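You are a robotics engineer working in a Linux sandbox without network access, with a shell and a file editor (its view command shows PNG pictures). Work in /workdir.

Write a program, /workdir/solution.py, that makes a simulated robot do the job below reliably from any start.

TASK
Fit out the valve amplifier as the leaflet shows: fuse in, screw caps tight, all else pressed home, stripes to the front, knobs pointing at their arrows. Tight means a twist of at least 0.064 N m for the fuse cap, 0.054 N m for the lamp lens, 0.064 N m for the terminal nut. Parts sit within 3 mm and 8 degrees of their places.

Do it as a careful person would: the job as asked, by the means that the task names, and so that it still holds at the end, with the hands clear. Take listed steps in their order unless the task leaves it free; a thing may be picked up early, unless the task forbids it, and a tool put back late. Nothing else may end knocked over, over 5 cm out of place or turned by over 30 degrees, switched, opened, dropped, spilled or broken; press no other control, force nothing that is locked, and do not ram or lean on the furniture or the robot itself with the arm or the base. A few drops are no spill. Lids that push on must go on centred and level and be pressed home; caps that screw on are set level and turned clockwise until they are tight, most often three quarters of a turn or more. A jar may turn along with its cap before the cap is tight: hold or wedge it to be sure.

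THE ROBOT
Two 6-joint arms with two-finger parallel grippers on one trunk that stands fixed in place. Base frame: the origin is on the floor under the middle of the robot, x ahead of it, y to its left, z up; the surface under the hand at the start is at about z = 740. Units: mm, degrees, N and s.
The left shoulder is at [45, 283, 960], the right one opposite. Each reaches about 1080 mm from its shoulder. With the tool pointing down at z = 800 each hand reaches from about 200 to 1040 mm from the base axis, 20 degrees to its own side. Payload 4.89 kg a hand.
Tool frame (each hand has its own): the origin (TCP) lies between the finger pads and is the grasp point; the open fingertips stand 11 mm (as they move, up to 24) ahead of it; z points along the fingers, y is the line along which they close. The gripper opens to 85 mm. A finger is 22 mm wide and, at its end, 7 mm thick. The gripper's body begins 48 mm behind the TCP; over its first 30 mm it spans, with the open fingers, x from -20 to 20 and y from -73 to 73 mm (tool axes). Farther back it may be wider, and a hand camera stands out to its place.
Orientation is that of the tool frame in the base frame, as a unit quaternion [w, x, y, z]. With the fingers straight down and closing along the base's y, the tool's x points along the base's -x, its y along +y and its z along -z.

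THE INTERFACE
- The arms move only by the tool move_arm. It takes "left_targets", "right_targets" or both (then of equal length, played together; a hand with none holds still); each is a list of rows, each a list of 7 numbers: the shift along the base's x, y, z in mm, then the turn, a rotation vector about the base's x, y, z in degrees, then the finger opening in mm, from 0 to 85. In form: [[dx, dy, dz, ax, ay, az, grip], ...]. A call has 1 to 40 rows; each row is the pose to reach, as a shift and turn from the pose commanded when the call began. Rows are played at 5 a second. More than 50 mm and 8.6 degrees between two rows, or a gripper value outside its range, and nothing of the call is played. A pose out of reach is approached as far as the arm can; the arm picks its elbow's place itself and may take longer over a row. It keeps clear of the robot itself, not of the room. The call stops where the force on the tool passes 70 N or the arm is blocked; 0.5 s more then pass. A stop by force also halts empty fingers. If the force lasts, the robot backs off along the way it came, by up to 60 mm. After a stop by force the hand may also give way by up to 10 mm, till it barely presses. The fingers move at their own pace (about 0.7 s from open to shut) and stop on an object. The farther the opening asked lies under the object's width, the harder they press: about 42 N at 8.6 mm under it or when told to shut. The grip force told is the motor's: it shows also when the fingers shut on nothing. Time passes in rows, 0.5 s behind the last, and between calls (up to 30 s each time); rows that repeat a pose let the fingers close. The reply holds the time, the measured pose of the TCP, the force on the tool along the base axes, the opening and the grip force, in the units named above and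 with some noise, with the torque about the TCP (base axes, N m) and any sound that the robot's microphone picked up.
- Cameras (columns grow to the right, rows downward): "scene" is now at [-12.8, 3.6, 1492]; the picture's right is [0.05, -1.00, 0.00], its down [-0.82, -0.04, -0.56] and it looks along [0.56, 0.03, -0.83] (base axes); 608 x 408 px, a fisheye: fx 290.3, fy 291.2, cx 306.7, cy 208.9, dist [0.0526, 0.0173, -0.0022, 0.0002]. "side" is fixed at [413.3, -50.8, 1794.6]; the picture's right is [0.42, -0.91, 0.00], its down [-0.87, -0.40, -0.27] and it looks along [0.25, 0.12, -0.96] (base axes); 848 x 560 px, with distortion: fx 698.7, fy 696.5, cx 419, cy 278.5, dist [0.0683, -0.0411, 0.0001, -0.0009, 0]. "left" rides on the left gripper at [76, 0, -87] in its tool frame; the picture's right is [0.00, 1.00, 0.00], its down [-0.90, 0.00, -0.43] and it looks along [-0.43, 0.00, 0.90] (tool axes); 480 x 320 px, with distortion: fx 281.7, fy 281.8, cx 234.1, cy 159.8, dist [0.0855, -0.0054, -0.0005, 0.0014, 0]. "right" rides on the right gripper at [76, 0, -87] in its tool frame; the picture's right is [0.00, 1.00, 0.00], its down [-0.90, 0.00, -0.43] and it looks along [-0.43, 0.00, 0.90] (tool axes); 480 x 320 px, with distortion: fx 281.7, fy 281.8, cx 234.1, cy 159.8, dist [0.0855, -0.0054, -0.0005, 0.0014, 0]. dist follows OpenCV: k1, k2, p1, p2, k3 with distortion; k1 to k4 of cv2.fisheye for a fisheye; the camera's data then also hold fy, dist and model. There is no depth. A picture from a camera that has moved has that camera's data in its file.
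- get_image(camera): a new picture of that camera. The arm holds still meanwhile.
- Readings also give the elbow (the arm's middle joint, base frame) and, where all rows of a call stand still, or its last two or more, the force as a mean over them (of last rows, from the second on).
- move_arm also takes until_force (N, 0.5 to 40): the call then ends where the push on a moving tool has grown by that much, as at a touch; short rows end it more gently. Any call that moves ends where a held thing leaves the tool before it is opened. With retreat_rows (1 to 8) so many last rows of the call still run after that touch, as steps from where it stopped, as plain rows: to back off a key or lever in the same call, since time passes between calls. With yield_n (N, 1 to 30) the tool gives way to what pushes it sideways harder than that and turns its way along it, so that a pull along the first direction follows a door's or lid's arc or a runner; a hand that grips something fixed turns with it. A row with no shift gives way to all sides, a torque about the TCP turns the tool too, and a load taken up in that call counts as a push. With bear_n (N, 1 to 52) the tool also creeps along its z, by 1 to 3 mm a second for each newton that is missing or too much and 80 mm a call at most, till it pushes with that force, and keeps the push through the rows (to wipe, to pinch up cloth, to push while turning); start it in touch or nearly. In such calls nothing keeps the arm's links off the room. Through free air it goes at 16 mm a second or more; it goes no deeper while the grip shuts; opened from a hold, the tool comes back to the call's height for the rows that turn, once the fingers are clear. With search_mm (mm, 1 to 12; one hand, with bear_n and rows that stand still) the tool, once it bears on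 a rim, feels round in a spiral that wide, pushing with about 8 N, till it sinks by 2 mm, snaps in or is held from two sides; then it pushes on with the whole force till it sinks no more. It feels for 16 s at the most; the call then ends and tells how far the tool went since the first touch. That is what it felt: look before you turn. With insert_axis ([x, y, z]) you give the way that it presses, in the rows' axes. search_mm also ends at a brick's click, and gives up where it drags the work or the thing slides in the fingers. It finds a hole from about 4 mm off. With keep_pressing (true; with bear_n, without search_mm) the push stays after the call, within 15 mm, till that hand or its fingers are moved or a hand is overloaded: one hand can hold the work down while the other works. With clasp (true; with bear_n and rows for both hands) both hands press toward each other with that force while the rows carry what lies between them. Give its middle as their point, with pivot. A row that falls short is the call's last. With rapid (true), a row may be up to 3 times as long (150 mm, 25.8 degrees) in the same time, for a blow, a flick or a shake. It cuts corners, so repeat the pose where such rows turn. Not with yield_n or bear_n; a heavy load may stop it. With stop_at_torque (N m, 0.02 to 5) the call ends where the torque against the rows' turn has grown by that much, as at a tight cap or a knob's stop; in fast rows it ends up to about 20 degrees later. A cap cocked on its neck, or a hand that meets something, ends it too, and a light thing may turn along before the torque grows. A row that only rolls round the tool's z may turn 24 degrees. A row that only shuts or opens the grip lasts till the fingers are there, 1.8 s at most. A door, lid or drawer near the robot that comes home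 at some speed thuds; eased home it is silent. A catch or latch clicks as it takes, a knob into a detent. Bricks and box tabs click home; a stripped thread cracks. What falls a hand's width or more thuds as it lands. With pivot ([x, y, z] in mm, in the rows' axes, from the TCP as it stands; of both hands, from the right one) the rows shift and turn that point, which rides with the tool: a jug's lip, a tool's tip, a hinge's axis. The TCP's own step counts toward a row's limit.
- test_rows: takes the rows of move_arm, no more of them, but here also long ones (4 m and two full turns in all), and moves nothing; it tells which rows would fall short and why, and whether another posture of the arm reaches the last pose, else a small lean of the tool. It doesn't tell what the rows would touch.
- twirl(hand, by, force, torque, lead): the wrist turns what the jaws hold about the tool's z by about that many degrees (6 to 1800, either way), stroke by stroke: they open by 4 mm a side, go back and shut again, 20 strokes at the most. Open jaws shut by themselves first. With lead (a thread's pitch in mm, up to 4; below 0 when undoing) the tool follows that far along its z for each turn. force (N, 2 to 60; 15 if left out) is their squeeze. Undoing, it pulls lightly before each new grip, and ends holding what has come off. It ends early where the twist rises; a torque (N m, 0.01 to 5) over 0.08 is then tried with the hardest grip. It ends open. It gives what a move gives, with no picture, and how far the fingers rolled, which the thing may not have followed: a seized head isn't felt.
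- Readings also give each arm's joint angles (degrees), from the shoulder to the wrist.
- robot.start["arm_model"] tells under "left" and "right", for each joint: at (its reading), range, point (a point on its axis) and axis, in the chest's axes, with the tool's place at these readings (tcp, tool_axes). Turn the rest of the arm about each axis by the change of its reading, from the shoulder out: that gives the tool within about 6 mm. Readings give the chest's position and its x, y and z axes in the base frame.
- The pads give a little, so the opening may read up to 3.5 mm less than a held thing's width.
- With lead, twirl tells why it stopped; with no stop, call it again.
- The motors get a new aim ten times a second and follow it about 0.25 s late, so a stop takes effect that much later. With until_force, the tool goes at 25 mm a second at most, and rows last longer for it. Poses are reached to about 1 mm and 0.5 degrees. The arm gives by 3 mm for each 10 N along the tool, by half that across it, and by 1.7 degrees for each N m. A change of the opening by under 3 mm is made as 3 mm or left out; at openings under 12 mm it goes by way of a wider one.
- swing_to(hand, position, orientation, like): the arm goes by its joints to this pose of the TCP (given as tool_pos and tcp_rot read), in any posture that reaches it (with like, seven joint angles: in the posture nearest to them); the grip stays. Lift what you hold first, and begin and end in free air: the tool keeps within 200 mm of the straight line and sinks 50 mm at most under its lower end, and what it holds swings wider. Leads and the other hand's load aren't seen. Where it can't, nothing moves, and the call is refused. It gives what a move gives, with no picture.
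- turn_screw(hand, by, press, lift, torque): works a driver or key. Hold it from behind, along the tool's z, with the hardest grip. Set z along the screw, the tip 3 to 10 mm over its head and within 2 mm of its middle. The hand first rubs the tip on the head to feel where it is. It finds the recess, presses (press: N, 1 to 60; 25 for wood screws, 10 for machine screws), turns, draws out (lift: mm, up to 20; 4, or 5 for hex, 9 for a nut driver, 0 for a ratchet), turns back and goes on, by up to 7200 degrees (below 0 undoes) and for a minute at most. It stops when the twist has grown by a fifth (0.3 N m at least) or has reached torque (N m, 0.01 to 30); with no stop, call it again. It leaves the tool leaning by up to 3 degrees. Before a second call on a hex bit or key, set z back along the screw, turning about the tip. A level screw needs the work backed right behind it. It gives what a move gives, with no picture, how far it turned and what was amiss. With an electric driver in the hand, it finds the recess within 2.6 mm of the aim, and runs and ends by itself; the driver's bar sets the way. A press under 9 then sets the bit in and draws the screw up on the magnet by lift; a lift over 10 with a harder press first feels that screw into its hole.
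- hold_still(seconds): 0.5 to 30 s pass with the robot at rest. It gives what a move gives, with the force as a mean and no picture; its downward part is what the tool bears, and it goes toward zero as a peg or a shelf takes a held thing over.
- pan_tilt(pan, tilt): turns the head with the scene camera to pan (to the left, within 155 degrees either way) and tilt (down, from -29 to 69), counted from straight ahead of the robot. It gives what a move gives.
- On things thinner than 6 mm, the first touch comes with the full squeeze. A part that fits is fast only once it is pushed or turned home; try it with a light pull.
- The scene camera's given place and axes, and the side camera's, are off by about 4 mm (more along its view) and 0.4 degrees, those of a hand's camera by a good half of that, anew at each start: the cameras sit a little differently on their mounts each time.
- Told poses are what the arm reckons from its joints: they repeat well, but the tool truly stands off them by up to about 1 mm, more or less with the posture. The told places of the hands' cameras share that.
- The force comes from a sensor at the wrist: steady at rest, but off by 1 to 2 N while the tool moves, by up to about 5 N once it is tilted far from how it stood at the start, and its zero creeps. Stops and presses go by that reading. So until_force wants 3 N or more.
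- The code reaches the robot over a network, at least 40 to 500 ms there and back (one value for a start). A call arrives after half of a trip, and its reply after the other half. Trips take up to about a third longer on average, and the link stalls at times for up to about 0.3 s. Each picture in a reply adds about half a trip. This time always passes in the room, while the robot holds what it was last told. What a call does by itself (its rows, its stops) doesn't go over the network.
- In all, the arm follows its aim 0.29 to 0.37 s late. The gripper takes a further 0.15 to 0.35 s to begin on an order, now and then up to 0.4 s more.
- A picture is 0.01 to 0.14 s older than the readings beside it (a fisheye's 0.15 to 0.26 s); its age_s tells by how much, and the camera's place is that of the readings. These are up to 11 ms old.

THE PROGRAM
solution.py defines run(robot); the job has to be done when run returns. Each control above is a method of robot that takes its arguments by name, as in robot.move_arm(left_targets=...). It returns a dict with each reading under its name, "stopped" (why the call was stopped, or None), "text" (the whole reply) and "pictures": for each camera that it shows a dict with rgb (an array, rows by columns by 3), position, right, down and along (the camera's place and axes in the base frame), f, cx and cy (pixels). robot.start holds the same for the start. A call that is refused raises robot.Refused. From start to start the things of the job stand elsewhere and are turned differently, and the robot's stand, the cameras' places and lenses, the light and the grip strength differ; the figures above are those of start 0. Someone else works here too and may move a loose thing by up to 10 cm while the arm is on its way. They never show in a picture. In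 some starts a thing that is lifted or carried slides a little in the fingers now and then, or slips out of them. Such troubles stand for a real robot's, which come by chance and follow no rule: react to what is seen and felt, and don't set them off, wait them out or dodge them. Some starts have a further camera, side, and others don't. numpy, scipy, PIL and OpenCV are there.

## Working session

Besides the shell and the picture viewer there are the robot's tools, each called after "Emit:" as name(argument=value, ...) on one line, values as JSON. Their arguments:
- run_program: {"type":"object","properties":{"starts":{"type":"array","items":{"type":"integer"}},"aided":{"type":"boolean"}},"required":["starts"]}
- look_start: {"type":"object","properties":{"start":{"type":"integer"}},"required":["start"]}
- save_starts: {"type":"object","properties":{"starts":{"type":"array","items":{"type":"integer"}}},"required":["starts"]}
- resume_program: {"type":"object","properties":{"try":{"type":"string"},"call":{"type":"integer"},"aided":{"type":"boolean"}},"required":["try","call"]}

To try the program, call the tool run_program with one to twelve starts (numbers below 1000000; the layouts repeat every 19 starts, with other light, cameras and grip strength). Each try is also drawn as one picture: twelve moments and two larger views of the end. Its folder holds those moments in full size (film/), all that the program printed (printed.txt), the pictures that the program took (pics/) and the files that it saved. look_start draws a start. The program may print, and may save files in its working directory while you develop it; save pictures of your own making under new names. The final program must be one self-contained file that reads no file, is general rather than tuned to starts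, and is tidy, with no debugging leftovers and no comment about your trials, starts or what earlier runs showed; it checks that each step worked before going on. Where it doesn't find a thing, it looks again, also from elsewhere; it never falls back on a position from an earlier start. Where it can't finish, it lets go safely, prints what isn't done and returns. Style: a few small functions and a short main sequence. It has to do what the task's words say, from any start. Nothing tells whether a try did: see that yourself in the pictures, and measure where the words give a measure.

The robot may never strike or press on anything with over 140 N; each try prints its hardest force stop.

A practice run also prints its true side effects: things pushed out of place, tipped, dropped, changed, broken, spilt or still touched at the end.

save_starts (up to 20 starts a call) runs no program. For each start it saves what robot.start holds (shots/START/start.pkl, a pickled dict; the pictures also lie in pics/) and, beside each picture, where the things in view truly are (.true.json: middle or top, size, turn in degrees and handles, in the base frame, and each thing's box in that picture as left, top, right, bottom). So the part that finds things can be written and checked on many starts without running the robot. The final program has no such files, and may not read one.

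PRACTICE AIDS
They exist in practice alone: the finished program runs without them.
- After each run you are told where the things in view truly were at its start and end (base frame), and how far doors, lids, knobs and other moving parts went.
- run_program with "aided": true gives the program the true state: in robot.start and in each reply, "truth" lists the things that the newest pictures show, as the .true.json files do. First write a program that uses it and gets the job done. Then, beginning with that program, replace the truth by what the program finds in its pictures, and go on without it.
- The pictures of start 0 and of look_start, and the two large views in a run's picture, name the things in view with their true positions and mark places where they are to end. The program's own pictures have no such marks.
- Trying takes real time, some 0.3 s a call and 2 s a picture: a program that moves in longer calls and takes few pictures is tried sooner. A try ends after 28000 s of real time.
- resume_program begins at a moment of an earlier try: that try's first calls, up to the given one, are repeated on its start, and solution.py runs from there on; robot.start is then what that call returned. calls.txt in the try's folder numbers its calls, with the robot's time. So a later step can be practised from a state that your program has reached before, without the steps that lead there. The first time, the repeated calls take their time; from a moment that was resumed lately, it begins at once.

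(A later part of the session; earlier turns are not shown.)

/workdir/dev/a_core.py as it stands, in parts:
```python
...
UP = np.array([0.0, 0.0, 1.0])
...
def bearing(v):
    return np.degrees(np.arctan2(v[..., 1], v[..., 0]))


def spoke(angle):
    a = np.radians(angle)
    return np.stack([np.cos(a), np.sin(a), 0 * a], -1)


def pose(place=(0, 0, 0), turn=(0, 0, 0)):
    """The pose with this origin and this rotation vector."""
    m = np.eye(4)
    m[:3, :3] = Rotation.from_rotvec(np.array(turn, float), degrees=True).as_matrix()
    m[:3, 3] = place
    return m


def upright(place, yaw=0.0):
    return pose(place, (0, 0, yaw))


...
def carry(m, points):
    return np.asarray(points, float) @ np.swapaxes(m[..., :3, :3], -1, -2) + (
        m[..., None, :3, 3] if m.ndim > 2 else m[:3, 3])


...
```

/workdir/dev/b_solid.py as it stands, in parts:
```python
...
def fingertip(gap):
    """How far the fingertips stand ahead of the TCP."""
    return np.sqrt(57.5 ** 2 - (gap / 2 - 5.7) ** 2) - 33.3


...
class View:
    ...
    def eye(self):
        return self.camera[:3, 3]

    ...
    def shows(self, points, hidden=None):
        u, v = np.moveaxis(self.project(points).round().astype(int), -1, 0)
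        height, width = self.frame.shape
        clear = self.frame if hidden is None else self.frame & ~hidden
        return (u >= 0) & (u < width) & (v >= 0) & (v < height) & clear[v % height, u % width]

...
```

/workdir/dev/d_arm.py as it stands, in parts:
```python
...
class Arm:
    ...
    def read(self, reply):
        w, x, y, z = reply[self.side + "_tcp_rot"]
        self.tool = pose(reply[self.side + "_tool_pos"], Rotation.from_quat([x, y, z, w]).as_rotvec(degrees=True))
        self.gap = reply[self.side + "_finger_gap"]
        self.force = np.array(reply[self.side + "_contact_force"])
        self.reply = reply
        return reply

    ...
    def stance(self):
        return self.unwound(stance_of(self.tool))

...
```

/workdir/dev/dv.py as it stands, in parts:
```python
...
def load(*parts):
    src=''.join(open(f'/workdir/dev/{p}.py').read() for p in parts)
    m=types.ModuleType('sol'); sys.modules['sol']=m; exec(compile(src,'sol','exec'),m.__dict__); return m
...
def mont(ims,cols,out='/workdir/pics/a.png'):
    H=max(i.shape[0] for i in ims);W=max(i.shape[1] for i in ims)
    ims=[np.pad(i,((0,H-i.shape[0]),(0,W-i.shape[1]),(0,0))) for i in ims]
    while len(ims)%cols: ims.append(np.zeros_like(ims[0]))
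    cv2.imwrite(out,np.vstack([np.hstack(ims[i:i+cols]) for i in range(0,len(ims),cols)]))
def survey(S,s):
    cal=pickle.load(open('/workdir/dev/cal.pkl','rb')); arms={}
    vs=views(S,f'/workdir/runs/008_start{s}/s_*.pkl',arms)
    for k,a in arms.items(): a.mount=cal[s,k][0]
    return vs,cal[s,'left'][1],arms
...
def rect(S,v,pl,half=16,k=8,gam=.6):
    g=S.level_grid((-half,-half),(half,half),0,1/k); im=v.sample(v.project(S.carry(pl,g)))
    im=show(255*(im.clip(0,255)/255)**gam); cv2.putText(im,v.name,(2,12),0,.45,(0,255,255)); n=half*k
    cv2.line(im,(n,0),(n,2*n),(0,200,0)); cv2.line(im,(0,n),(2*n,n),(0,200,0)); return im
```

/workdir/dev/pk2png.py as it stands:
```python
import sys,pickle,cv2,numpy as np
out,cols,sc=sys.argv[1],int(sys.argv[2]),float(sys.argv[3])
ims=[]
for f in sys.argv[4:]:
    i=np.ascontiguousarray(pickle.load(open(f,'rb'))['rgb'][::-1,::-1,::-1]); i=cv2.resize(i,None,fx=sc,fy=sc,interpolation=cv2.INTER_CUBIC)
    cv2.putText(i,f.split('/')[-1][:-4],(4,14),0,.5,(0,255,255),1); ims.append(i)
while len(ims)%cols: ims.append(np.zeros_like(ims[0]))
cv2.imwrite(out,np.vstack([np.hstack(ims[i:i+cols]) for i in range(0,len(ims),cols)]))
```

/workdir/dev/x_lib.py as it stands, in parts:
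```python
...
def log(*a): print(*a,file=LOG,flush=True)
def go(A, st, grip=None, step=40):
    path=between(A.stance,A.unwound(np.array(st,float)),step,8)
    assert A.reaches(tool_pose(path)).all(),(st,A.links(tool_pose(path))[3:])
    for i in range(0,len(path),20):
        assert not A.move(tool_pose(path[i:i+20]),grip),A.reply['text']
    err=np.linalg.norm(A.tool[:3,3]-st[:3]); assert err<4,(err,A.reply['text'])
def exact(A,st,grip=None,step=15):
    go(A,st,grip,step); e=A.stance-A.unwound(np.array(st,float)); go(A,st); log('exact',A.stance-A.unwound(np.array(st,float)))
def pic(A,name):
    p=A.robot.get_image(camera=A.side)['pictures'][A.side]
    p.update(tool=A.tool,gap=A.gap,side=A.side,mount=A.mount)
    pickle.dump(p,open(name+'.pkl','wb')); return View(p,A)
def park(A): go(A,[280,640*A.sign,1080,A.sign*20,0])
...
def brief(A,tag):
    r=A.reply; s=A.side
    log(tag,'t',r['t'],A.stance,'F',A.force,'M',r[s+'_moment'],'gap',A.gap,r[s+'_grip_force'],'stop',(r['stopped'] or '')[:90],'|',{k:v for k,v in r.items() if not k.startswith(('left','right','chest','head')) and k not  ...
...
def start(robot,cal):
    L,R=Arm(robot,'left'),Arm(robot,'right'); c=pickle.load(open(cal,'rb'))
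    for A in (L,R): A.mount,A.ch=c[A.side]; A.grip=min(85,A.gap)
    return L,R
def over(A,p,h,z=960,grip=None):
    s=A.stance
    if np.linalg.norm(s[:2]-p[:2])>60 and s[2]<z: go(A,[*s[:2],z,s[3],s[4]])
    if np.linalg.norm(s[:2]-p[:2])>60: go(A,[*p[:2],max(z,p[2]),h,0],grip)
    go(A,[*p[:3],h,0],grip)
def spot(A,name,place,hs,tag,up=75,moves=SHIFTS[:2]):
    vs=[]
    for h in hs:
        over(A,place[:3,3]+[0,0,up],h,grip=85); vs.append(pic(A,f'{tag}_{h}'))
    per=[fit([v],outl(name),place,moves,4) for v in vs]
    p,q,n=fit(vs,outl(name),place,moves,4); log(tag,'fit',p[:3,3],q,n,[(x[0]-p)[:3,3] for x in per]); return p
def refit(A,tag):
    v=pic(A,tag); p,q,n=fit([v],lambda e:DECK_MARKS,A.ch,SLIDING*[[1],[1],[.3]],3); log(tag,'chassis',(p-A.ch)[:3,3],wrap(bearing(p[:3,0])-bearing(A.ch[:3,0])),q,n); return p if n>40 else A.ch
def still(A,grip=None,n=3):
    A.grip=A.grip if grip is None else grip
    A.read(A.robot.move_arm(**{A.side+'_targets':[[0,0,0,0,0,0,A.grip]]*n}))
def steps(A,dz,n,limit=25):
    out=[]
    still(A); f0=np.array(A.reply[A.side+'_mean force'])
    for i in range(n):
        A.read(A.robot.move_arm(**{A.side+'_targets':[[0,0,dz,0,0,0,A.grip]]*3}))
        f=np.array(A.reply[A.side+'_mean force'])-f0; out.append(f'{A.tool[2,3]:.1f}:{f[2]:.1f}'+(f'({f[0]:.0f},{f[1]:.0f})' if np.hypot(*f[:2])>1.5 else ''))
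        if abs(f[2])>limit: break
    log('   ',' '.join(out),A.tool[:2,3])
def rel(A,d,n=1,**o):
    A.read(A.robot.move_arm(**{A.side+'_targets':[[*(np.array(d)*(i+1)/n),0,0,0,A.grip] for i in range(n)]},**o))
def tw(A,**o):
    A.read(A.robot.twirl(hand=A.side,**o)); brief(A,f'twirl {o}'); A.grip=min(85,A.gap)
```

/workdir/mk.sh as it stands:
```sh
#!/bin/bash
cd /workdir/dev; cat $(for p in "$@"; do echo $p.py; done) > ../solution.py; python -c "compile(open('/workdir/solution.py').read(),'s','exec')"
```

View /workdir/pics/a.png

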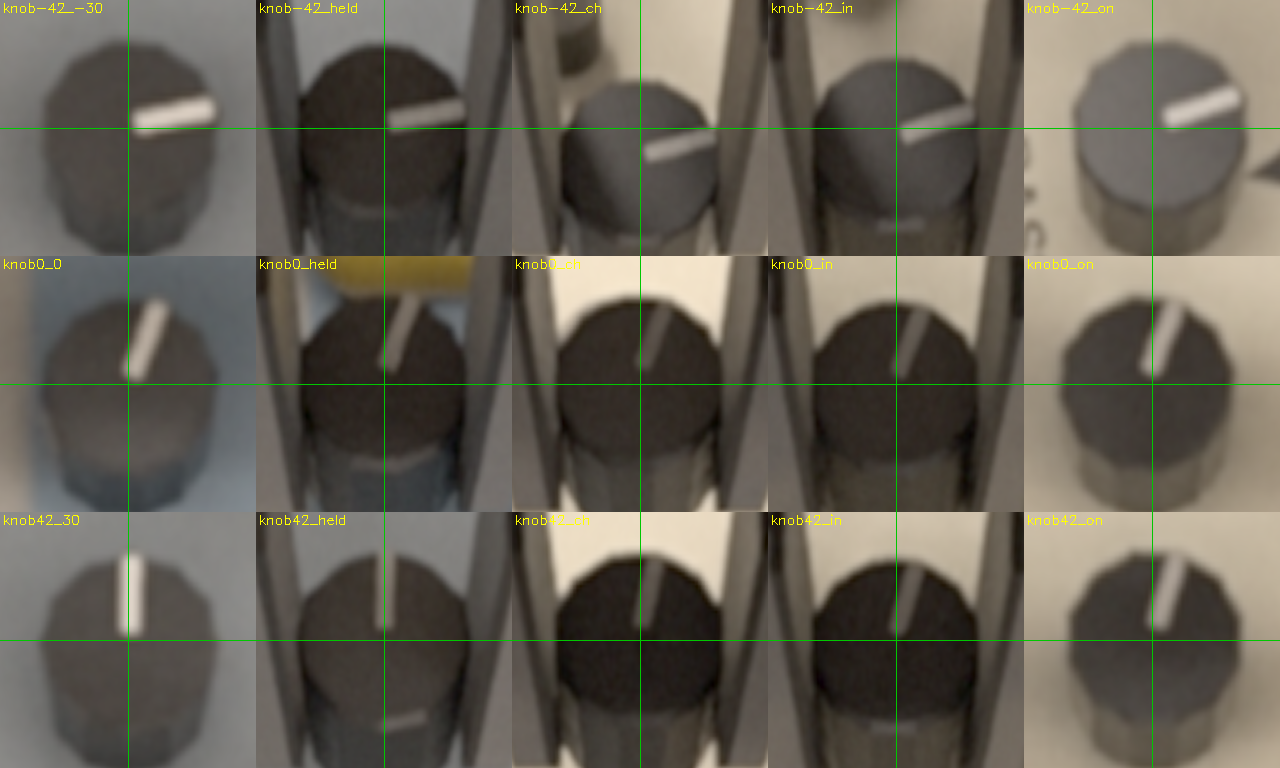

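```bash
cd /workdir/dev
python - <<'EOF'
s=open('x_lib.py').read()
s=s.replace("        if abs(f[2])>limit: break\n","        out+=[f'[{k}={v}]' for k,v in A.reply.items() if not k.startswith(('left','right','chest','head')) and k not in('t','text','stopped','pictures','truth')]\n        if abs(f[2])>limit: break\n")
s+='''
def poke(A,xy,top,h,limit=35,dz=-2):
    over(A,np.array([*xy,top+24+25]),h,grip=0); go(A,[*xy,top+24+4,h,0]); steps(A,dz,22,limit); rel(A,(0,0,60),3)
def lying(c,yaw,L):
    a=spoke(yaw); m=np.eye(4); m[:3,2]=a; m[:3,0]=UP; m[:3,1]=np.cross(a,UP); m[:3,3]=np.array(c)-a*L/2; return m
'''
open('x_lib.py','w').write(s)
EOF
cat > x_d.py <<'EOF'
def run(robot):
    L,R=start(robot,'/workdir/runs/009_start0/cal.pkl')
    A=R; cy=bearing(A.ch[:3,0])
    for x in (-42,0,42): poke(A,carry(A.ch,(x,-62,0))[:2],809,0,40)
    for x,tq,lead in ((87,.1,1),(128,.1,.7)):
        s=carry(A.ch,(x,-62,0)); poke(A,s[:2],812,0,4,-1)
        go(A,[*s[:2],880,0,0],30); go(A,[*s[:2],826,0,0])
        for i in range(3):
            tw(A,by=1800,force=15,torque=tq,lead=lead)
            if A.reply['stopped']: break
        log(A.reply['text'][-500:])
        rel(A,(0,0,60),3); poke(A,s[:2],810,0,4,-1)
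    go(A,[*A.stance[:2],1000,0,0]); park(A)
    A=L
    for name,xy,tip,seat,w in [('driver',(595,266),22,(-29,-3),21),('driver',(665,266),22,(29,-3),21),('rectifier',(735,266),45,(0,58),33),('output',(805,266),48,(-88,-3),43)]:
        tag=f'{name}{xy[0]}'; h=0
        p=spot(A,name,upright([*xy,760]),(-90,0),tag,up=150)
        exact(A,[*p[:2,3],760+tip+fingertip(w),0,0],w+14); still(A,0,6); brief(A,'grip'); dz=A.tool[2,3]-760
        rel(A,(0,0,40),3); pic(A,tag+'_held'); h2=cy+90
        s=carry(A.ch,(*seat,50)); over(A,s+[0,0,dz+45],h2,z=1000); ch=refit(A,tag+'_ch'); s=carry(ch,(*seat,50))
        exact(A,[*s[:2],s[2]+dz+17,h2,0]); log('home',790+dz); steps(A,-1.5,32,36); pic(A,tag+'_in')
        rel(A,(0,0,10),2); still(A,w+12,5); rel(A,(0,0,75),3); pic(A,tag+'_on')
        poke(A,s[:2],790+{'driver':50,'rectifier':86,'output':108}[name]+2,h2,40); go(A,[*A.stance[:2],1000,0,0])
EOF
../mk.sh a_core b_solid c_things d_arm x_lib x_d; tail -1 ../runs/011_start0/calls.txt
```

```text
414 852.7 s get_image
```

Emit:
resume_program(try="011_start0", call=414)

```text
start 0: the program crashed; ended at 1394 s after 299 calls; force stops 0; side effects: va output1 is still touched; picture: runs/012_start0/film.png
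truly, at the start (base frame, mm): amplifier chassis middle [644.0, 51.0, 793.0], turned -106.0 degrees; cartridge fuse middle [595.0, 334.0, 760.0], turned 90.0 degrees; output valve middle [805.0, 266.0, 807.0], turned 90.0 degrees; output valve middle [805.0, 334.0, 807.0], turned 90.0 degrees; rectifier valve middle [735.0, 266.0, 796.0], turned 90.0 degrees; driver valve middle [595.0, 266.0, 780.0], turned 90.0 degrees; driver valve middle [665.0, 266.0, 780.0], turned 90.0 degrees; filter capacitor middle [807.0, 73.0, 754.0], turned 50.0 degrees; filter capacitor middle [506.0, 273.0, 754.0], turned 125.0 degrees; screening can middle [923.0, -148.0, 755.0], turned 147.0 degrees; screening can middle [606.0, -193.0, 755.0], turned -46.0 degrees; pointer knob middle [803.0, -140.0, 748.0], turned 160.0 degrees; pointer knob middle [691.0, -284.0, 748.0], turned -111.0 degrees; pointer knob middle [804.0, -208.0, 748.0], turned -62.0 degrees; fuse cap middle [751.0, -163.0, 753.0], turned -111.0 degrees; lamp lens middle [831.0, -46.0, 749.0], turned 180.0 degrees
truly, at the end (base frame, mm): amplifier chassis middle [644.0, 51.0, 793.0], turned -106.0 degrees; output valve middle [805.0, 266.0, 807.0], turned 90.0 degrees; output valve middle [805.0, 334.0, 807.0], turned 90.0 degrees; rectifier valve middle [700.0, 35.0, 826.0], turned 74.0 degrees; driver valve middle [649.0, 80.0, 810.0], turned 74.0 degrees; driver valve middle [633.0, 24.0, 810.0], turned 74.0 degrees; filter capacitor middle [807.0, 73.0, 754.0], turned 50.0 degrees; filter capacitor middle [506.0, 273.0, 754.0], turned 125.0 degrees; screening can middle [923.0, -148.0, 755.0], turned 147.0 degrees; screening can middle [606.0, -193.0, 755.0], turned -46.0 degrees; pointer knob middle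 [596.0, 109.0, 801.0], turned -102.0 degrees; pointer knob middle [584.0, 68.0, 801.0], turned -107.0 degrees; pointer knob middle [499.0, 48.0, 751.0], turned -111.0 degrees; fuse cap middle [620.0, 191.0, 815.0], turned -104.0 degrees; lamp lens middle [609.0, 152.0, 803.0], turned 167.0 degrees; terminal nut middle [560.0, -15.0, 803.0], turned 51.0 degrees
Traceback (most recent call last):
  File "solution.py", line 532, in run
    exact(A,[*p[:2,3],760+tip+fingertip(w),0,0],w+14); still(A,0,6); brief(A,'grip'); dz=A.tool[2,3]-760
    ~~~~~^^^^^^^^^^^^^^^^^^^^^^^^^^^^^^^^^^^^^^^^^^^^
  File "solution.py", line 454, in exact
    go(A,st,grip,step); e=A.stance-A.unwound(np.array(st,float)); go(A,st); log('exact',A.stance-A.unwound(np.array(st,float)))
    ~~^^^^^^^^^^^^^^^^
  File "solution.py", line 452, in go
    err=np.linalg.norm(A.tool[:3,3]-st[:3]); assert err<4,(err,A.reply['text'])
                                                    ^^^^^
AssertionError: (np.float64(6.714483999317587), "t: 1394.3\nleft_tool_pos: [805.9, 265.8, 836.6]\nleft_tcp_rot: [0.006, -0.004, 1.0, 0.011]\nleft_contact_force: [-1.3, 0.1, 13.0]\nleft_moment: [0.76, -0.07, 0.1]\nleft_finger_gap: 57.7\nleft_grip_force: 2.9\nleft_joint angles: [1.9, 45.2, 0.0, 72.5, 118.3, 91.2, 2.3]\nleft_elbow: [361.1, 403.0, 1259.9]\nright_tool_pos: [279.7, -640.3, 1079.1]\nright_tcp_rot: [-0.001, 0.171, 0.985, 0.002]\nright_contact_force: [0.0, -0.3, -0.3]\nright_moment: [0.0, 0.02, 0.02]\nright_finger_gap: 0.0\nright_grip_force: 34.1\nright_joint angles: [-70.5, -29.7, 0.0, 120.8, 91.0, 90.0, -50.8]\nright_elbow: [-4.0, -219.0, 1328.9]\nleft joints allow a turn about the tool's z of: [170.0, -170.0]\nchest position: [-0.5, -0.0, 960.0]\nchest axes: [[1.0, 0.0, 0.0004], [0.0, 1.0, 0.0002], [-0.0004, -0.0002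, 1.0]]\nhead pan, tilt: [2.8, 55.7]")
```

```bash
cd /workdir && R=runs/012_start0; cat $R/log.txt | cut -c1-620; python dev/pk2png.py pics/a.png 4 1 $R/{driver595,driver665,rectifier735,output805}_ch.pkl $R/{driver595,driver665,rectifier735,output805}_on.pkl
```

```text
    834.6:0.0 833.2:0.9 833.1:4.2 833.1:8.4(-2,-1) 833.1:12.4(-3,-2) 833.1:16.5(-4,-3) 833.0:20.5(-5,-3) 833.0:24.5(-5,-4) 833.0:28.6(-6,-5) 833.0:32.6(-7,-6) 832.9:36.5(-8,-6) 832.8:40.2(-9,-5) [596.6 109. ]
    835.7:0.3 833.9:0.1 833.0:2.7 832.9:6.6 832.9:10.8(-2,-2) 832.9:15.0(-3,-2) 832.8:19.1(-4,-3) 832.8:23.3(-5,-4) 832.8:27.5(-6,-5) 832.8:31.6(-7,-5) 832.7:35.8(-7,-6) 832.7:40.0(-8,-7) 832.7:44.0(-9,-7) [584.4  68.5]
    834.5:0.2 832.6:0.3 830.5:0.2 828.5:0.3 827.9:2.9 827.9:6.8(-2,-1) 827.9:11.2(-3,-2) 827.9:15.5(-4,-3) 827.8:19.8(-5,-3) 827.8:24.1(-6,-4) 827.8:28.5(-7,-5) 827.8:33.0(-8,-6) 827.8:37.4(-9,-7) 827.8:41.6(-10,-7) [571.9  27.3]
    838.6:0.2 837.6:0.1 837.2:1.8 837.1:4.6 [560.9 -15.5]
twirl {'by': 1800, 'force': 15, 'torque': 0.1, 'lead': 1} t 996.4 [ 560.1   -15.2   824.9  -120.1     0.23] F [ 0.3  0.  -0.1] M [-0.04, 0.05, 0.03] gap 24.5 0.1 stop  | {'fingers rolled': 1020.0, 'strokes': 7}
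twirl {'by': 1800, 'force': 15, 'torque': 0.1, 'lead': 1} t 1017.8 [560.2  -15.4  825.    28.02  -0.28] F [ 0.1 -0.1 -0.9] M [-0.01, 0.02, 0.03] gap 24.5 0.1 stop the twist at the wrist rose to the torque asked for | {'fingers rolled': 19.0, 'strokes': 2}
, -0.242, 0.97, 0.002]
right_contact_force: [0.1, -0.1, -0.9]
right_mean force: [-0.02, -0.25, -0.78]
right_moment: [-0.01, 0.02, 0.03]
right_finger_gap: 24.5
right_grip_force: 0.1
right_joint angles: [26.8, 32.6, 0.0, 97.2, 129.4, 89.7, -1.1]
right_elbow: [261.2, -310.0, 1317.9]
chest position: [0.1, -0.1, 960.1]
chest axes: [[1.0, 0.0, 0.0], [0.0, 1.0, 0.0], [0.0, 0.0, 1.0]]
head pan, tilt: [2.8, 55.7]
fingers rolled: 19.0
strokes: 2
stopped: the twist at the wrist rose to the torque asked for
    837.8:-0.1 836.8:0.3 835.9:-0.1 835.0:0.4 834.9:2.4 834.8:4.4(1,-0) [560.3 -15.1]
    838.6:-0.0 837.8:0.2 837.4:1.6 837.4:2.8 837.3:5.1 [547.9 -53.9]
twirl {'by': 1800, 'force': 15, 'torque': 0.1, 'lead': 0.7} t 1117.9 [548.2  -55.1  823.2  -69.22   0.6 ] F [ 0.3  0.  -1.1] M [-0.03, 0.07, 0.0] gap 23.4 0.1 stop the twist at the wrist rose to the torque asked for | {'fingers rolled': 975.0, 'strokes': 8}
, 0.568, 0.823, -0.002]
right_contact_force: [0.3, 0.0, -1.1]
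right_mean force: [0.38, -0.14, -0.62]
right_moment: [-0.03, 0.07, 0.0]
right_finger_gap: 23.4
right_grip_force: 0.1
right_joint angles: [24.3, 29.1, 0.0, 103.7, 133.0, 90.6, 93.5]
right_elbow: [246.0, -327.9, 1330.9]
chest position: [0.1, -0.1, 960.1]
chest axes: [[1.0, 0.0, 0.0], [0.0, 1.0, 0.0], [0.0, 0.0, 1.0]]
head pan, tilt: [2.8, 55.7]
fingers rolled: 975.0
strokes: 8
stopped: the twist at the wrist rose to the torque asked for
    837.3:-0.1 836.2:0.0 835.2:0.3 835.0:2.0 835.0:3.0 834.9:5.2 [548.3 -55.1]
driver595 fit [594.25 264.81 760.  ] 0.45813780280717403 84 [array([-0.62,  0.07,  0.  ]), array([0.4 , 0.54, 0.  ])]
exact [-0.25 -0.01  0.4   0.34  0.12]
grip t 1153.6 [594.1  264.7  806.4    0.34   0.12] F [ 0.5  0.4 -0.4] M [-0.04, 0.08, 0.03] gap 20.3 41.6 stop  | {}
driver595_ch chassis [-0.4  -0.14  0.  ] 0.12605425574975015 0.7177118899885822 175
exact [ 0.32  0.02 -0.3  -0.2  -0.02]
home 836.4
    852.7:0.0 851.7:-0.1 849.5:0.1 848.3:-0.0 846.7:0.9 846.6:3.4(1,2) 845.7:6.7(0,4) 844.7:6.8(0,3) 843.8:7.5(0,2) 843.0:8.9(-0,3) 842.5:10.4(-1,4) 841.7:12.4(-1,4) 840.9:14.7(-2,4) 836.6:11.5(-1,3) [heard=snap] 836.6:12.3(-2,5) 836.6:14.5(-2,5) 836.5:18.8(-3,6) 836.5:21.1(-4,6) 836.5:25.2(-5,7) 836.5:27.5(-6,7) 836.5:31.2(-6,6) 836.5:33.8(-7,8) 836.4:38.0(-8,8) [648.5  79.5]
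    867.6:-0.5 865.3:-0.2 864.4:1.6 864.3:4.4 864.2:8.5(-1,1) 864.1:12.6(-2,1) 864.0:16.7(-2,1) 864.0:21.3(-4,2) 864.0:25.2(-4,3) 864.0:29.4(-4,1) 864.0:33.7(-6,3) 864.0:37.7(-6,2) 863.9:41.9(-7,2) [648.8  79.8]
driver665 fit [664.13 265.2  760.  ] 0.48669624343987145 84 [array([-0.3 , -0.18,  0.  ]), array([0.13, 0.18, 0.  ])]
exact [-0.33 -0.3   0.1  -0.23 -0.34]
grip t 1233.6 [663.8  265.   806.1    0.34  -0.23] F [-0.1  0.3 -0.5] M [-0.03, -0.01, 0.02] gap 20.3 42.3 stop  | {}
driver665_ch chassis [-0.06  0.29  0.  ] 0.06949911390520924 0.7050093350551879 184
exact [-0.08 -0.43  0.1  -0.2   0.16]
home 836.1
    852.7:-0.2 850.5:-0.2 849.4:-0.2 847.6:-0.3 846.2:-0.1 845.8:2.8(-1,1) 845.8:4.8 844.8:6.7(-1,1) 844.0:7.7(-2,1) 843.3:8.9(-2,2) 842.9:12.0(-3,2) 842.1:13.7(-3,2) 841.3:15.3(-3,2) 840.8:16.3(-3,2) 840.2:18.2(-4,3) 836.0:12.7(-3,3) [heard=snap] 836.0:16.8(-4,3) 836.0:19.4(-5,3) 836.0:23.4(-6,4) 836.0:25.7(-6,4) 836.0:29.7(-7,5) 836.0:32.1(-8,5) 836.0:36.0(-9,6) 835.9:38.3(-9,6) [631.7  24.4]
    868.7:0.1 866.8:-0.0 864.8:-0.2 864.3:3.0 864.2:6.2 864.1:10.4(-2,0) 864.1:14.8(-3,1) 864.1:18.6(-2,1) 864.1:22.8(-3,1) 864.0:26.9(-3,2) 864.0:30.9(-4,1) 864.0:35.2(-5,3) 864.0:39.2(-6,2) 864.0:43.4(-7,2) [632.9  23.6]
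rectifier735 fit [734.53 265.41 760.  ] 0.4175001146287114 96 [array([-0.56, -0.28,  0.  ]), array([0.29, 0.09, 0.  ])]
exact [-0.43 -0.31 -0.58 -0.11 -0.11]
grip t 1316.4 [734.1  265.1  827.8   -0.11  -0.11] F [ 0.3  0.9 -0.2] M [-0.08, 0.01, 0.02] gap 31.8 41.4 stop  | {}
rectifier735_ch chassis [-0.05 -0.03  0.  ] 0.08227006046729457 0.7282351915365041 279
exact [ 0.02  0.54 -0.3   0.36  0.16]
home 857.8
    872.9:-0.3 871.6:0.2 870.5:0.4 869.4:2.8(-2,1) 868.8:3.5(-2,1) 867.6:5.2 867.3:6.3 864.4:5.3 864.2:6.7(-1,1) 863.8:8.3(-2,1) 863.5:10.4(-2,1) 863.1:12.4(-3,2) 862.6:15.5(-3,2) 862.4:17.7(-4,2) 862.0:19.6(-4,2) 857.8:15.4(-4,2) [heard=snap] 857.8:17.3(-4,2) 857.8:21.3(-5,3) 857.8:23.3(-5,3) 857.7:27.2(-6,4) 857.7:29.3(-7,4) 857.7:33.1(-8,4) 857.7:35.2(-8,5) 857.7:39.0(-9,5) [699.  35.]
    903.9:0.1 901.8:-0.1 900.5:1.8 900.5:6.3 900.4:10.3(-1,1) 900.4:14.1(-2,1) 900.4:17.9(-3,2) 900.4:21.8(-3,2) 900.4:25.3(-2,3) 900.4:29.4(-5,3) 900.4:33.1(-3,3) 900.3:36.8(-4,4) 900.3:41.0(-7,4) [699.4  33.7]
output805 fit [804.74 265.76 760.  ] 0.3854435168673566 99 [array([-0.78, -0.82,  0.  ]), array([0.27, 0.13, 0.  ])]
Traceback (most recent call last):
  File "/workdir/dev/pk2png.py", line 5, in <module>
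    i=np.ascontiguousarray(pickle.load(open(f,'rb'))['rgb'][::-1,::-1,::-1]); i=cv2.resize(i,None,fx=sc,fy=sc,interpolation=cv2.INTER_CUBIC)
                                       ~~~~^^^^^^^^
FileNotFoundError: [Errno 2] No such file or directory: 'runs/012_start0/output805_ch.pkl'
```

View /workdir/pics/a.png

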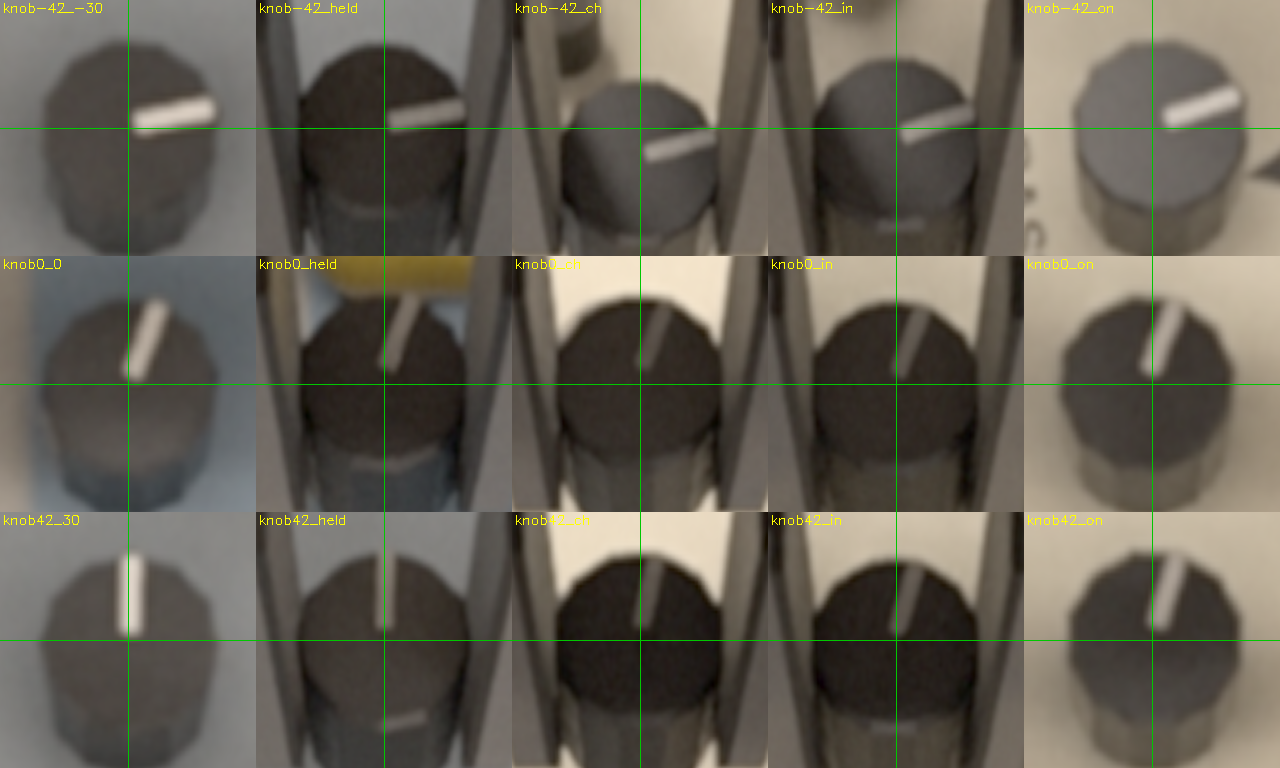

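```bash
cd /workdir && R=runs/012_start0; ls $R/film | head -30; sed -n 415,470p $R/calls.txt | tr '\n' ';'; python dev/pk2png.py pics/a.png 4 1 $R/{driver595,driver665,rectifier735}_ch.pkl $R/output805_0.pkl $R/{driver595,driver665,rectifier735}_on.pkl $R/output805_-90.pkl
```

```text
00_267s.png
01_297s.png
02_383s.png
03_484s.png
04_540s.png
05_649s.png
06_759s.png
07_841s.png
08_996s.png
09_1177s.png
10_1307s.png
11_1394s.png
415 854.3 s move_arm;416 855.6 s move_arm;417 856.9 s move_arm;418 857.8 s move_arm;419 859.0 s move_arm;420 860.3 s move_arm;421 861.6 s move_arm;422 862.9 s move_arm;423 864.3 s move_arm;424 865.6 s move_arm;425 866.8 s move_arm;426 868.1 s move_arm;427 869.4 s move_arm;428 870.7 s move_arm;429 872.0 s move_arm;430 873.3 s move_arm;431 874.6 s move_arm;432 875.9 s move_arm;433 877.0 s move_arm;434 877.9 s move_arm;435 879.2 s move_arm;436 880.5 s move_arm;437 881.8 s move_arm;438 883.0 s move_arm;439 884.3 s move_arm;440 885.6 s move_arm;441 886.9 s move_arm;442 888.2 s move_arm;443 889.5 s move_arm;444 890.8 s move_arm;445 892.1 s move_arm;446 893.4 s move_arm;447 894.6 s move_arm;448 896.1 s move_arm;449 897.4 s move_arm;450 898.5 s move_arm;451 899.5 s move_arm;452 900.8 s move_arm;453 902.1 s move_arm;454 903.4 s move_arm;455 904.7 s move_arm;456 906.0 s move_arm;457 907.2 s move_arm;458 908.5 s move_arm;459 909.8 s move_arm;460 911.1 s move_arm;461 912.4 s move_arm;462 913.7 s move_arm;463 915.0 s move_arm;464 916.2 s move_arm;465 917.5 s move_arm;466 918.8 s move_arm;467 920.1 s move_arm;468 921.2 s move_arm;469 922.1 s move_arm;470 923.4 s move_arm;
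```

View /workdir/runs/012_start0/film.png

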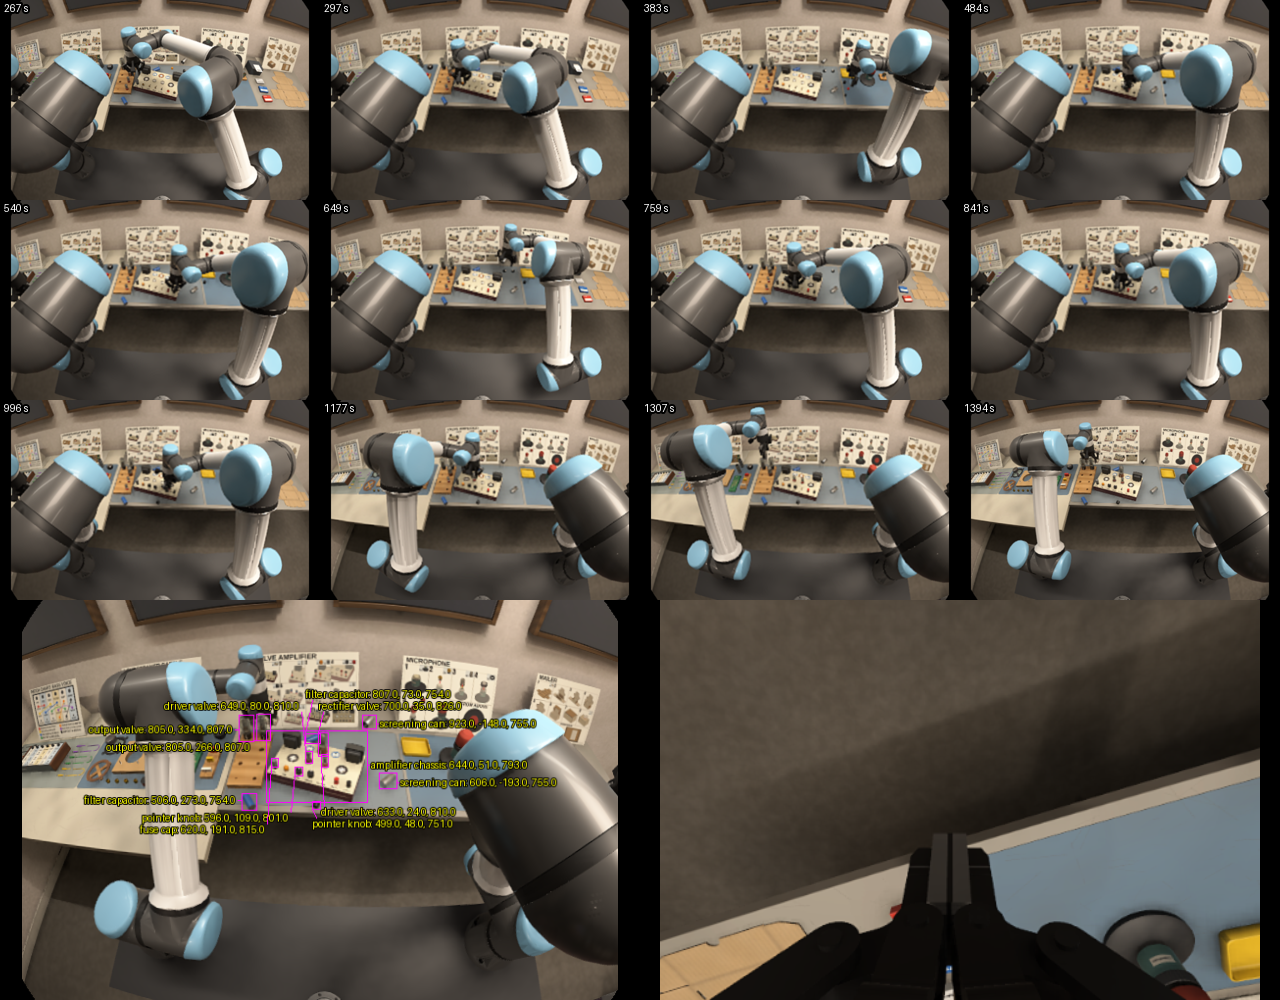

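View /workdir/pics/a.png

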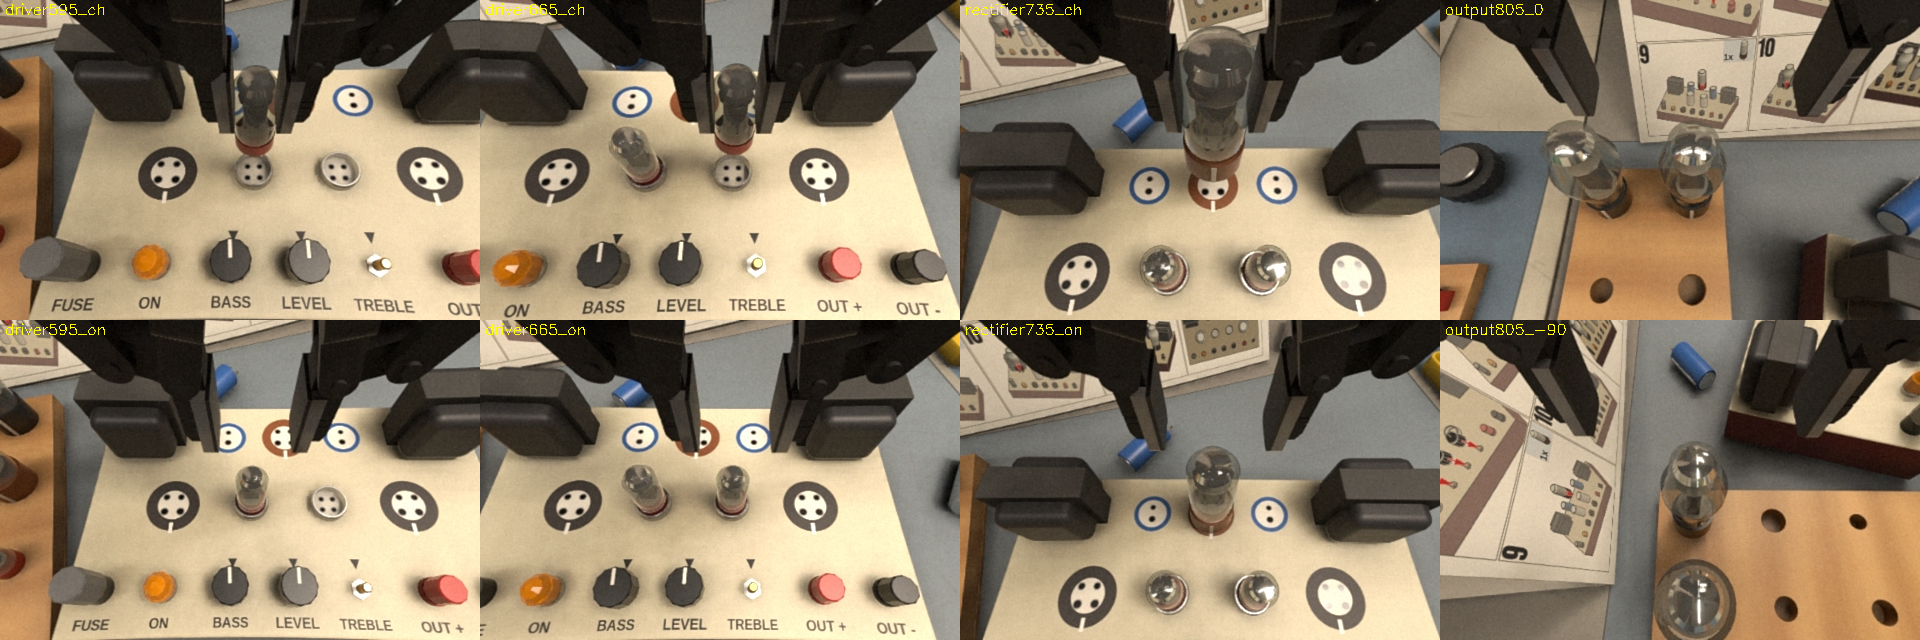

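```bash
cd /workdir/dev
cat > x_e.py <<'EOF'
def where(A,tag):
    r=A.robot.get_image(camera=A.side); log(tag,[(t['centre'],t['yaw']) for t in r['truth'] if 'knob' in t['name']])
def run(robot):
    L,R=start(robot,'/workdir/runs/009_start0/cal.pkl')
    A=R; A.grip=0; brief(A,'start')
    steps(A,-1,32,26); steps(A,1,30,32); where(A,'pulled')
    steps(A,-1,36,26)
    go(A,A.stance); still(A,38,5); rel(A,(0,0,60),3); where(A,'left')
    for x in (-42,0,42):
        poke(A,carry(A.ch,(x,-62,0))[:2],809,0,40); still(A,60,4); where(A,'poked')
EOF
../mk.sh a_core b_solid c_things d_arm x_lib x_e
```

```text
(no output)
```

Emit:
resume_program(try="011_start0", call=376, aided=true)

```text
start 0: the program ran to its end; ended at 953 s after 117 calls; force stops 0; side effects: none; picture: runs/013_start0/film.png
truly, at the start (base frame, mm): amplifier chassis middle [644.0, 51.0, 793.0], turned -106.0 degrees; cartridge fuse middle [595.0, 334.0, 760.0], turned 90.0 degrees; output valve middle [805.0, 266.0, 807.0], turned 90.0 degrees; output valve middle [805.0, 334.0, 807.0], turned 90.0 degrees; rectifier valve middle [735.0, 266.0, 796.0], turned 90.0 degrees; driver valve middle [595.0, 266.0, 780.0], turned 90.0 degrees; driver valve middle [665.0, 266.0, 780.0], turned 90.0 degrees; filter capacitor middle [807.0, 73.0, 754.0], turned 50.0 degrees; filter capacitor middle [506.0, 273.0, 754.0], turned 125.0 degrees; screening can middle [923.0, -148.0, 755.0], turned 147.0 degrees; screening can middle [606.0, -193.0, 755.0], turned -46.0 degrees; pointer knob middle [803.0, -140.0, 748.0], turned 160.0 degrees; pointer knob middle [691.0, -284.0, 748.0], turned -111.0 degrees; pointer knob middle [804.0, -208.0, 748.0], turned -62.0 degrees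; fuse cap middle [751.0, -163.0, 753.0], turned -111.0 degrees; lamp lens middle [831.0, -46.0, 749.0], turned 180.0 degrees
truly, at the end (base frame, mm): amplifier chassis middle [644.0, 51.0, 793.0], turned -106.0 degrees; output valve middle [805.0, 266.0, 807.0], turned 90.0 degrees; output valve middle [805.0, 334.0, 807.0], turned 90.0 degrees; rectifier valve middle [735.0, 266.0, 796.0], turned 90.0 degrees; driver valve middle [595.0, 266.0, 780.0], turned 90.0 degrees; driver valve middle [665.0, 266.0, 780.0], turned 90.0 degrees; filter capacitor middle [807.0, 73.0, 754.0], turned 50.0 degrees; filter capacitor middle [506.0, 273.0, 754.0], turned 125.0 degrees; screening can middle [923.0, -148.0, 755.0], turned 147.0 degrees; screening can middle [606.0, -193.0, 755.0], turned -46.0 degrees; pointer knob middle [596.0, 109.0, 801.0], turned -100.0 degrees; pointer knob middle [584.0, 68.0, 801.0], turned -107.0 degrees; pointer knob middle [572.0, 28.0, 801.0], turned -107.0 degrees; fuse cap middle [620.0, 191.0, 815.0], turned -104.0 degrees; lamp lens middle [608.0, 152.0, 803.0], turned -178.0 degrees; terminal nut middle [560.0, -15.0, 805.0], turned 7.0 degrees
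```

```bash
cd /workdir && cat runs/013_start0/log.txt | cut -c1-700
```

```text
start t 803.9 [572.    28.2  834.9  -13.1   -0.61] F [-0.4 -0.2 -0.5] M [0.01, -0.04, 0.03] gap 22.8 41.5 stop  | {'arm_model': {'left': {'at': [6.26, -2.46, 0.0, 103.79, 101.22, 89.74, 6.28], 'range': [[-170.0, 170.0], [-95.0, 112.0], [0.0, 0.0], [2.0, 164.0], [-66.0, 273.0], [-170.0, 170.0], [-175.0, 175.0]], 'point': [[60.0, 420.0, 0.0], [44.9, 282.8, 0.0], [44.9, 282.8, 0.0], [41.1, 415.0, 424.6], [423.2, 373.1, 347.6], [409.3, 246.9, 347.6], [508.5, 235.5, 247.4]], 'axis': [[0.0, 0.0, -1.0], [0.1091, 0.994, 0.0], [0.0, 0.0, 0.0], [0.1091, 0.994, 0.0], [-0.1091, -0.994, 0.0], [0.994, -0.1091, -0.0019], [0.0024, 0.0044, 1.0]], 'slides': [False, False, False, False, False, False, False], '
    833.6:0.0 832.8:0.1 831.6:0.0 830.7:0.2 830.4:2.1 829.0:0.2 828.0:0.1 826.9:0.0 825.8:-0.2 824.8:-0.3 823.9:-0.1 822.8:0.1 821.8:-0.1 821.1:0.9 821.0:2.6 820.9:4.8 820.9:7.1(-1,-1) 820.9:9.3(-2,-2) 820.8:11.6(-3,-2) 820.8:13.7(-3,-2) 820.7:15.9(-3,-3) 819.9:16.7(-4,-3) [heard=snap] 819.9:18.1(-4,-3) 819.9:20.2(-4,-3) 819.9:22.4(-5,-4) 819.9:24.5(-5,-4) 819.8:26.8(-6,-5) [571.9  27.8]
    819.8:-2.2 819.8:-4.3 819.8:-6.5(2,1) 819.8:-8.7(2,1) 819.8:-10.9(3,2) 819.8:-13.1(3,2) 819.8:-15.2(4,3) 819.8:-17.4(4,3) 819.8:-19.6(5,3) 819.8:-21.9(5,4) 819.8:-24.0(6,4) 819.8:-26.5(6,5) 819.8:-29.5(6,5) 819.8:-32.6(6,5) [572.   27.8]
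pulled [([596.0, 109.0, 801.0], -100.0), ([584.0, 68.0, 801.0], -106.0), ([572.0, 28.0, 801.0], -107.0)]
    819.8:2.4 819.8:5.6 819.8:8.6 819.8:11.1 819.8:13.2(-1,-1) 819.8:15.4(-2,-1) 819.8:17.6(-2,-2) 819.8:19.8(-3,-2) 819.8:21.9(-3,-2) 819.8:24.1(-4,-3) 819.8:26.3(-4,-3) [572.   27.9]
left [([596.0, 109.0, 801.0], -100.0), ([584.0, 68.0, 801.0], -106.0), ([572.0, 28.0, 801.0], -107.0)]
    835.8:0.0 833.7:0.1 833.2:2.5 833.1:6.1 833.1:10.3(-2,-2) 833.1:14.4(-3,-3) 833.0:18.4(-4,-3) 833.0:22.5(-5,-4) 833.0:26.5(-6,-5) 833.0:30.5(-6,-6) 832.9:34.5(-7,-6) 832.9:38.2(-8,-5) 832.9:42.6(-9,-8) [596.3 108.8]
poked [([596.0, 109.0, 801.0], -100.0), ([584.0, 68.0, 801.0], -106.0), ([572.0, 28.0, 801.0], -107.0)]
    835.3:0.2 833.1:0.2 832.9:3.9 832.9:8.4(-2,-2) 832.9:12.7(-3,-2) 832.8:16.8(-4,-3) 832.8:21.0(-5,-4) 832.8:25.1(-6,-5) 832.8:29.3(-7,-5) 832.7:33.5(-7,-6) 832.7:37.5(-8,-7) 833.0:41.8(-9,-8) [584.9  68.4]
poked [([596.0, 109.0, 801.0], -100.0), ([584.0, 68.0, 801.0], -107.0), ([572.0, 28.0, 801.0], -107.0)]
    834.5:-0.0 833.2:0.6 833.1:4.4 833.1:8.8(-2,-1) 833.1:13.0(-3,-2) 833.0:17.4(-4,-3) 833.0:21.7(-5,-3) 833.0:26.1(-6,-4) 833.0:30.3(-7,-5) 832.9:34.5(-8,-5) 832.9:38.8(-9,-6) 832.7:43.0(-9,-4) [573.2  28.7]
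poked [([596.0, 109.0, 801.0], -100.0), ([584.0, 68.0, 801.0], -107.0), ([572.0, 28.0, 801.0], -107.0)]
```

```bash
cd /workdir && python - <<'EOF'
import cv2,numpy as np
ims=[]
for f in ['06_759s','07_841s','08_996s']:
    i=cv2.imread(f'runs/012_start0/film/{f}.png'); h,w=i.shape[:2]
    ims.append(cv2.resize(i[int(h*.28):int(h*.58),int(w*.36):int(w*.66)],(600,400),interpolation=cv2.INTER_CUBIC))
cv2.imwrite('pics/a.png',np.hstack(ims))
EOF
```

```text
(no output)
```

View /workdir/pics/a.png

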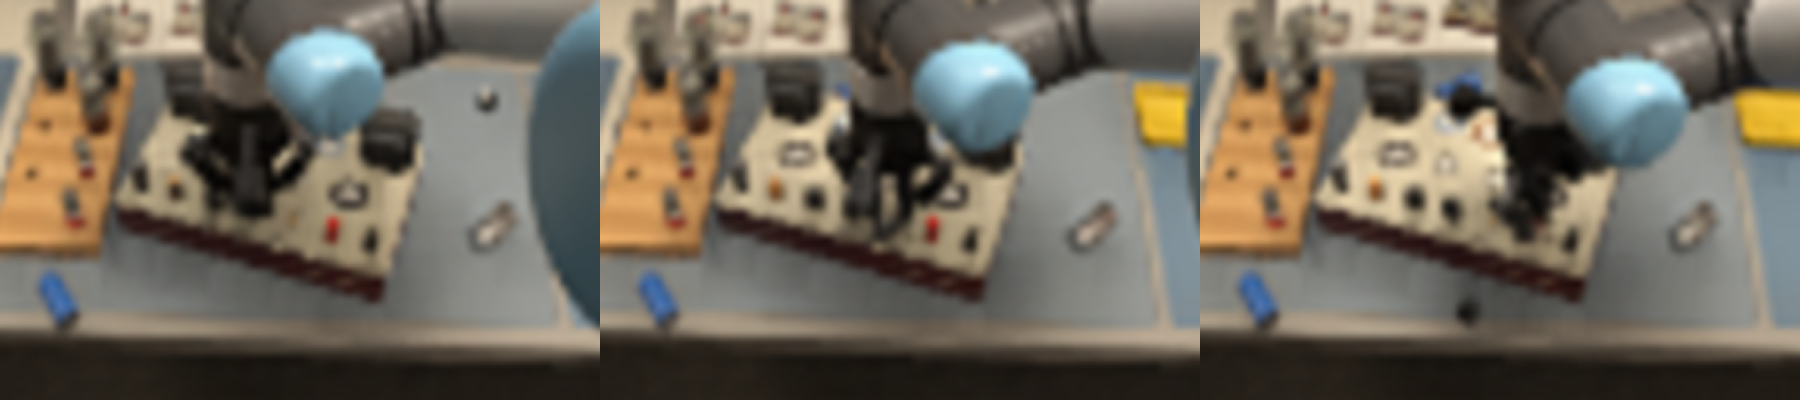

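```bash
cd /workdir/dev
cat > t7.py <<'EOF'
from dv import *
S=load('a_core','b_solid','c_things')
vs,ch,_=survey(S,0); ims=[]
for c in [(606,-193,755),(923,-148,755),(506,273,754),(807,73,754)]:
    k=0
    for v in vs:
        if v.shows(np.array([c],float))[0] and k<4: ims.append(rect(S,v,S.pose(c),50,3,.8)); k+=1
    while k<4: ims.append(ims[-1]*0); k+=1
mont(ims,8)
EOF
python t7.py
```

```text
(no output)
```

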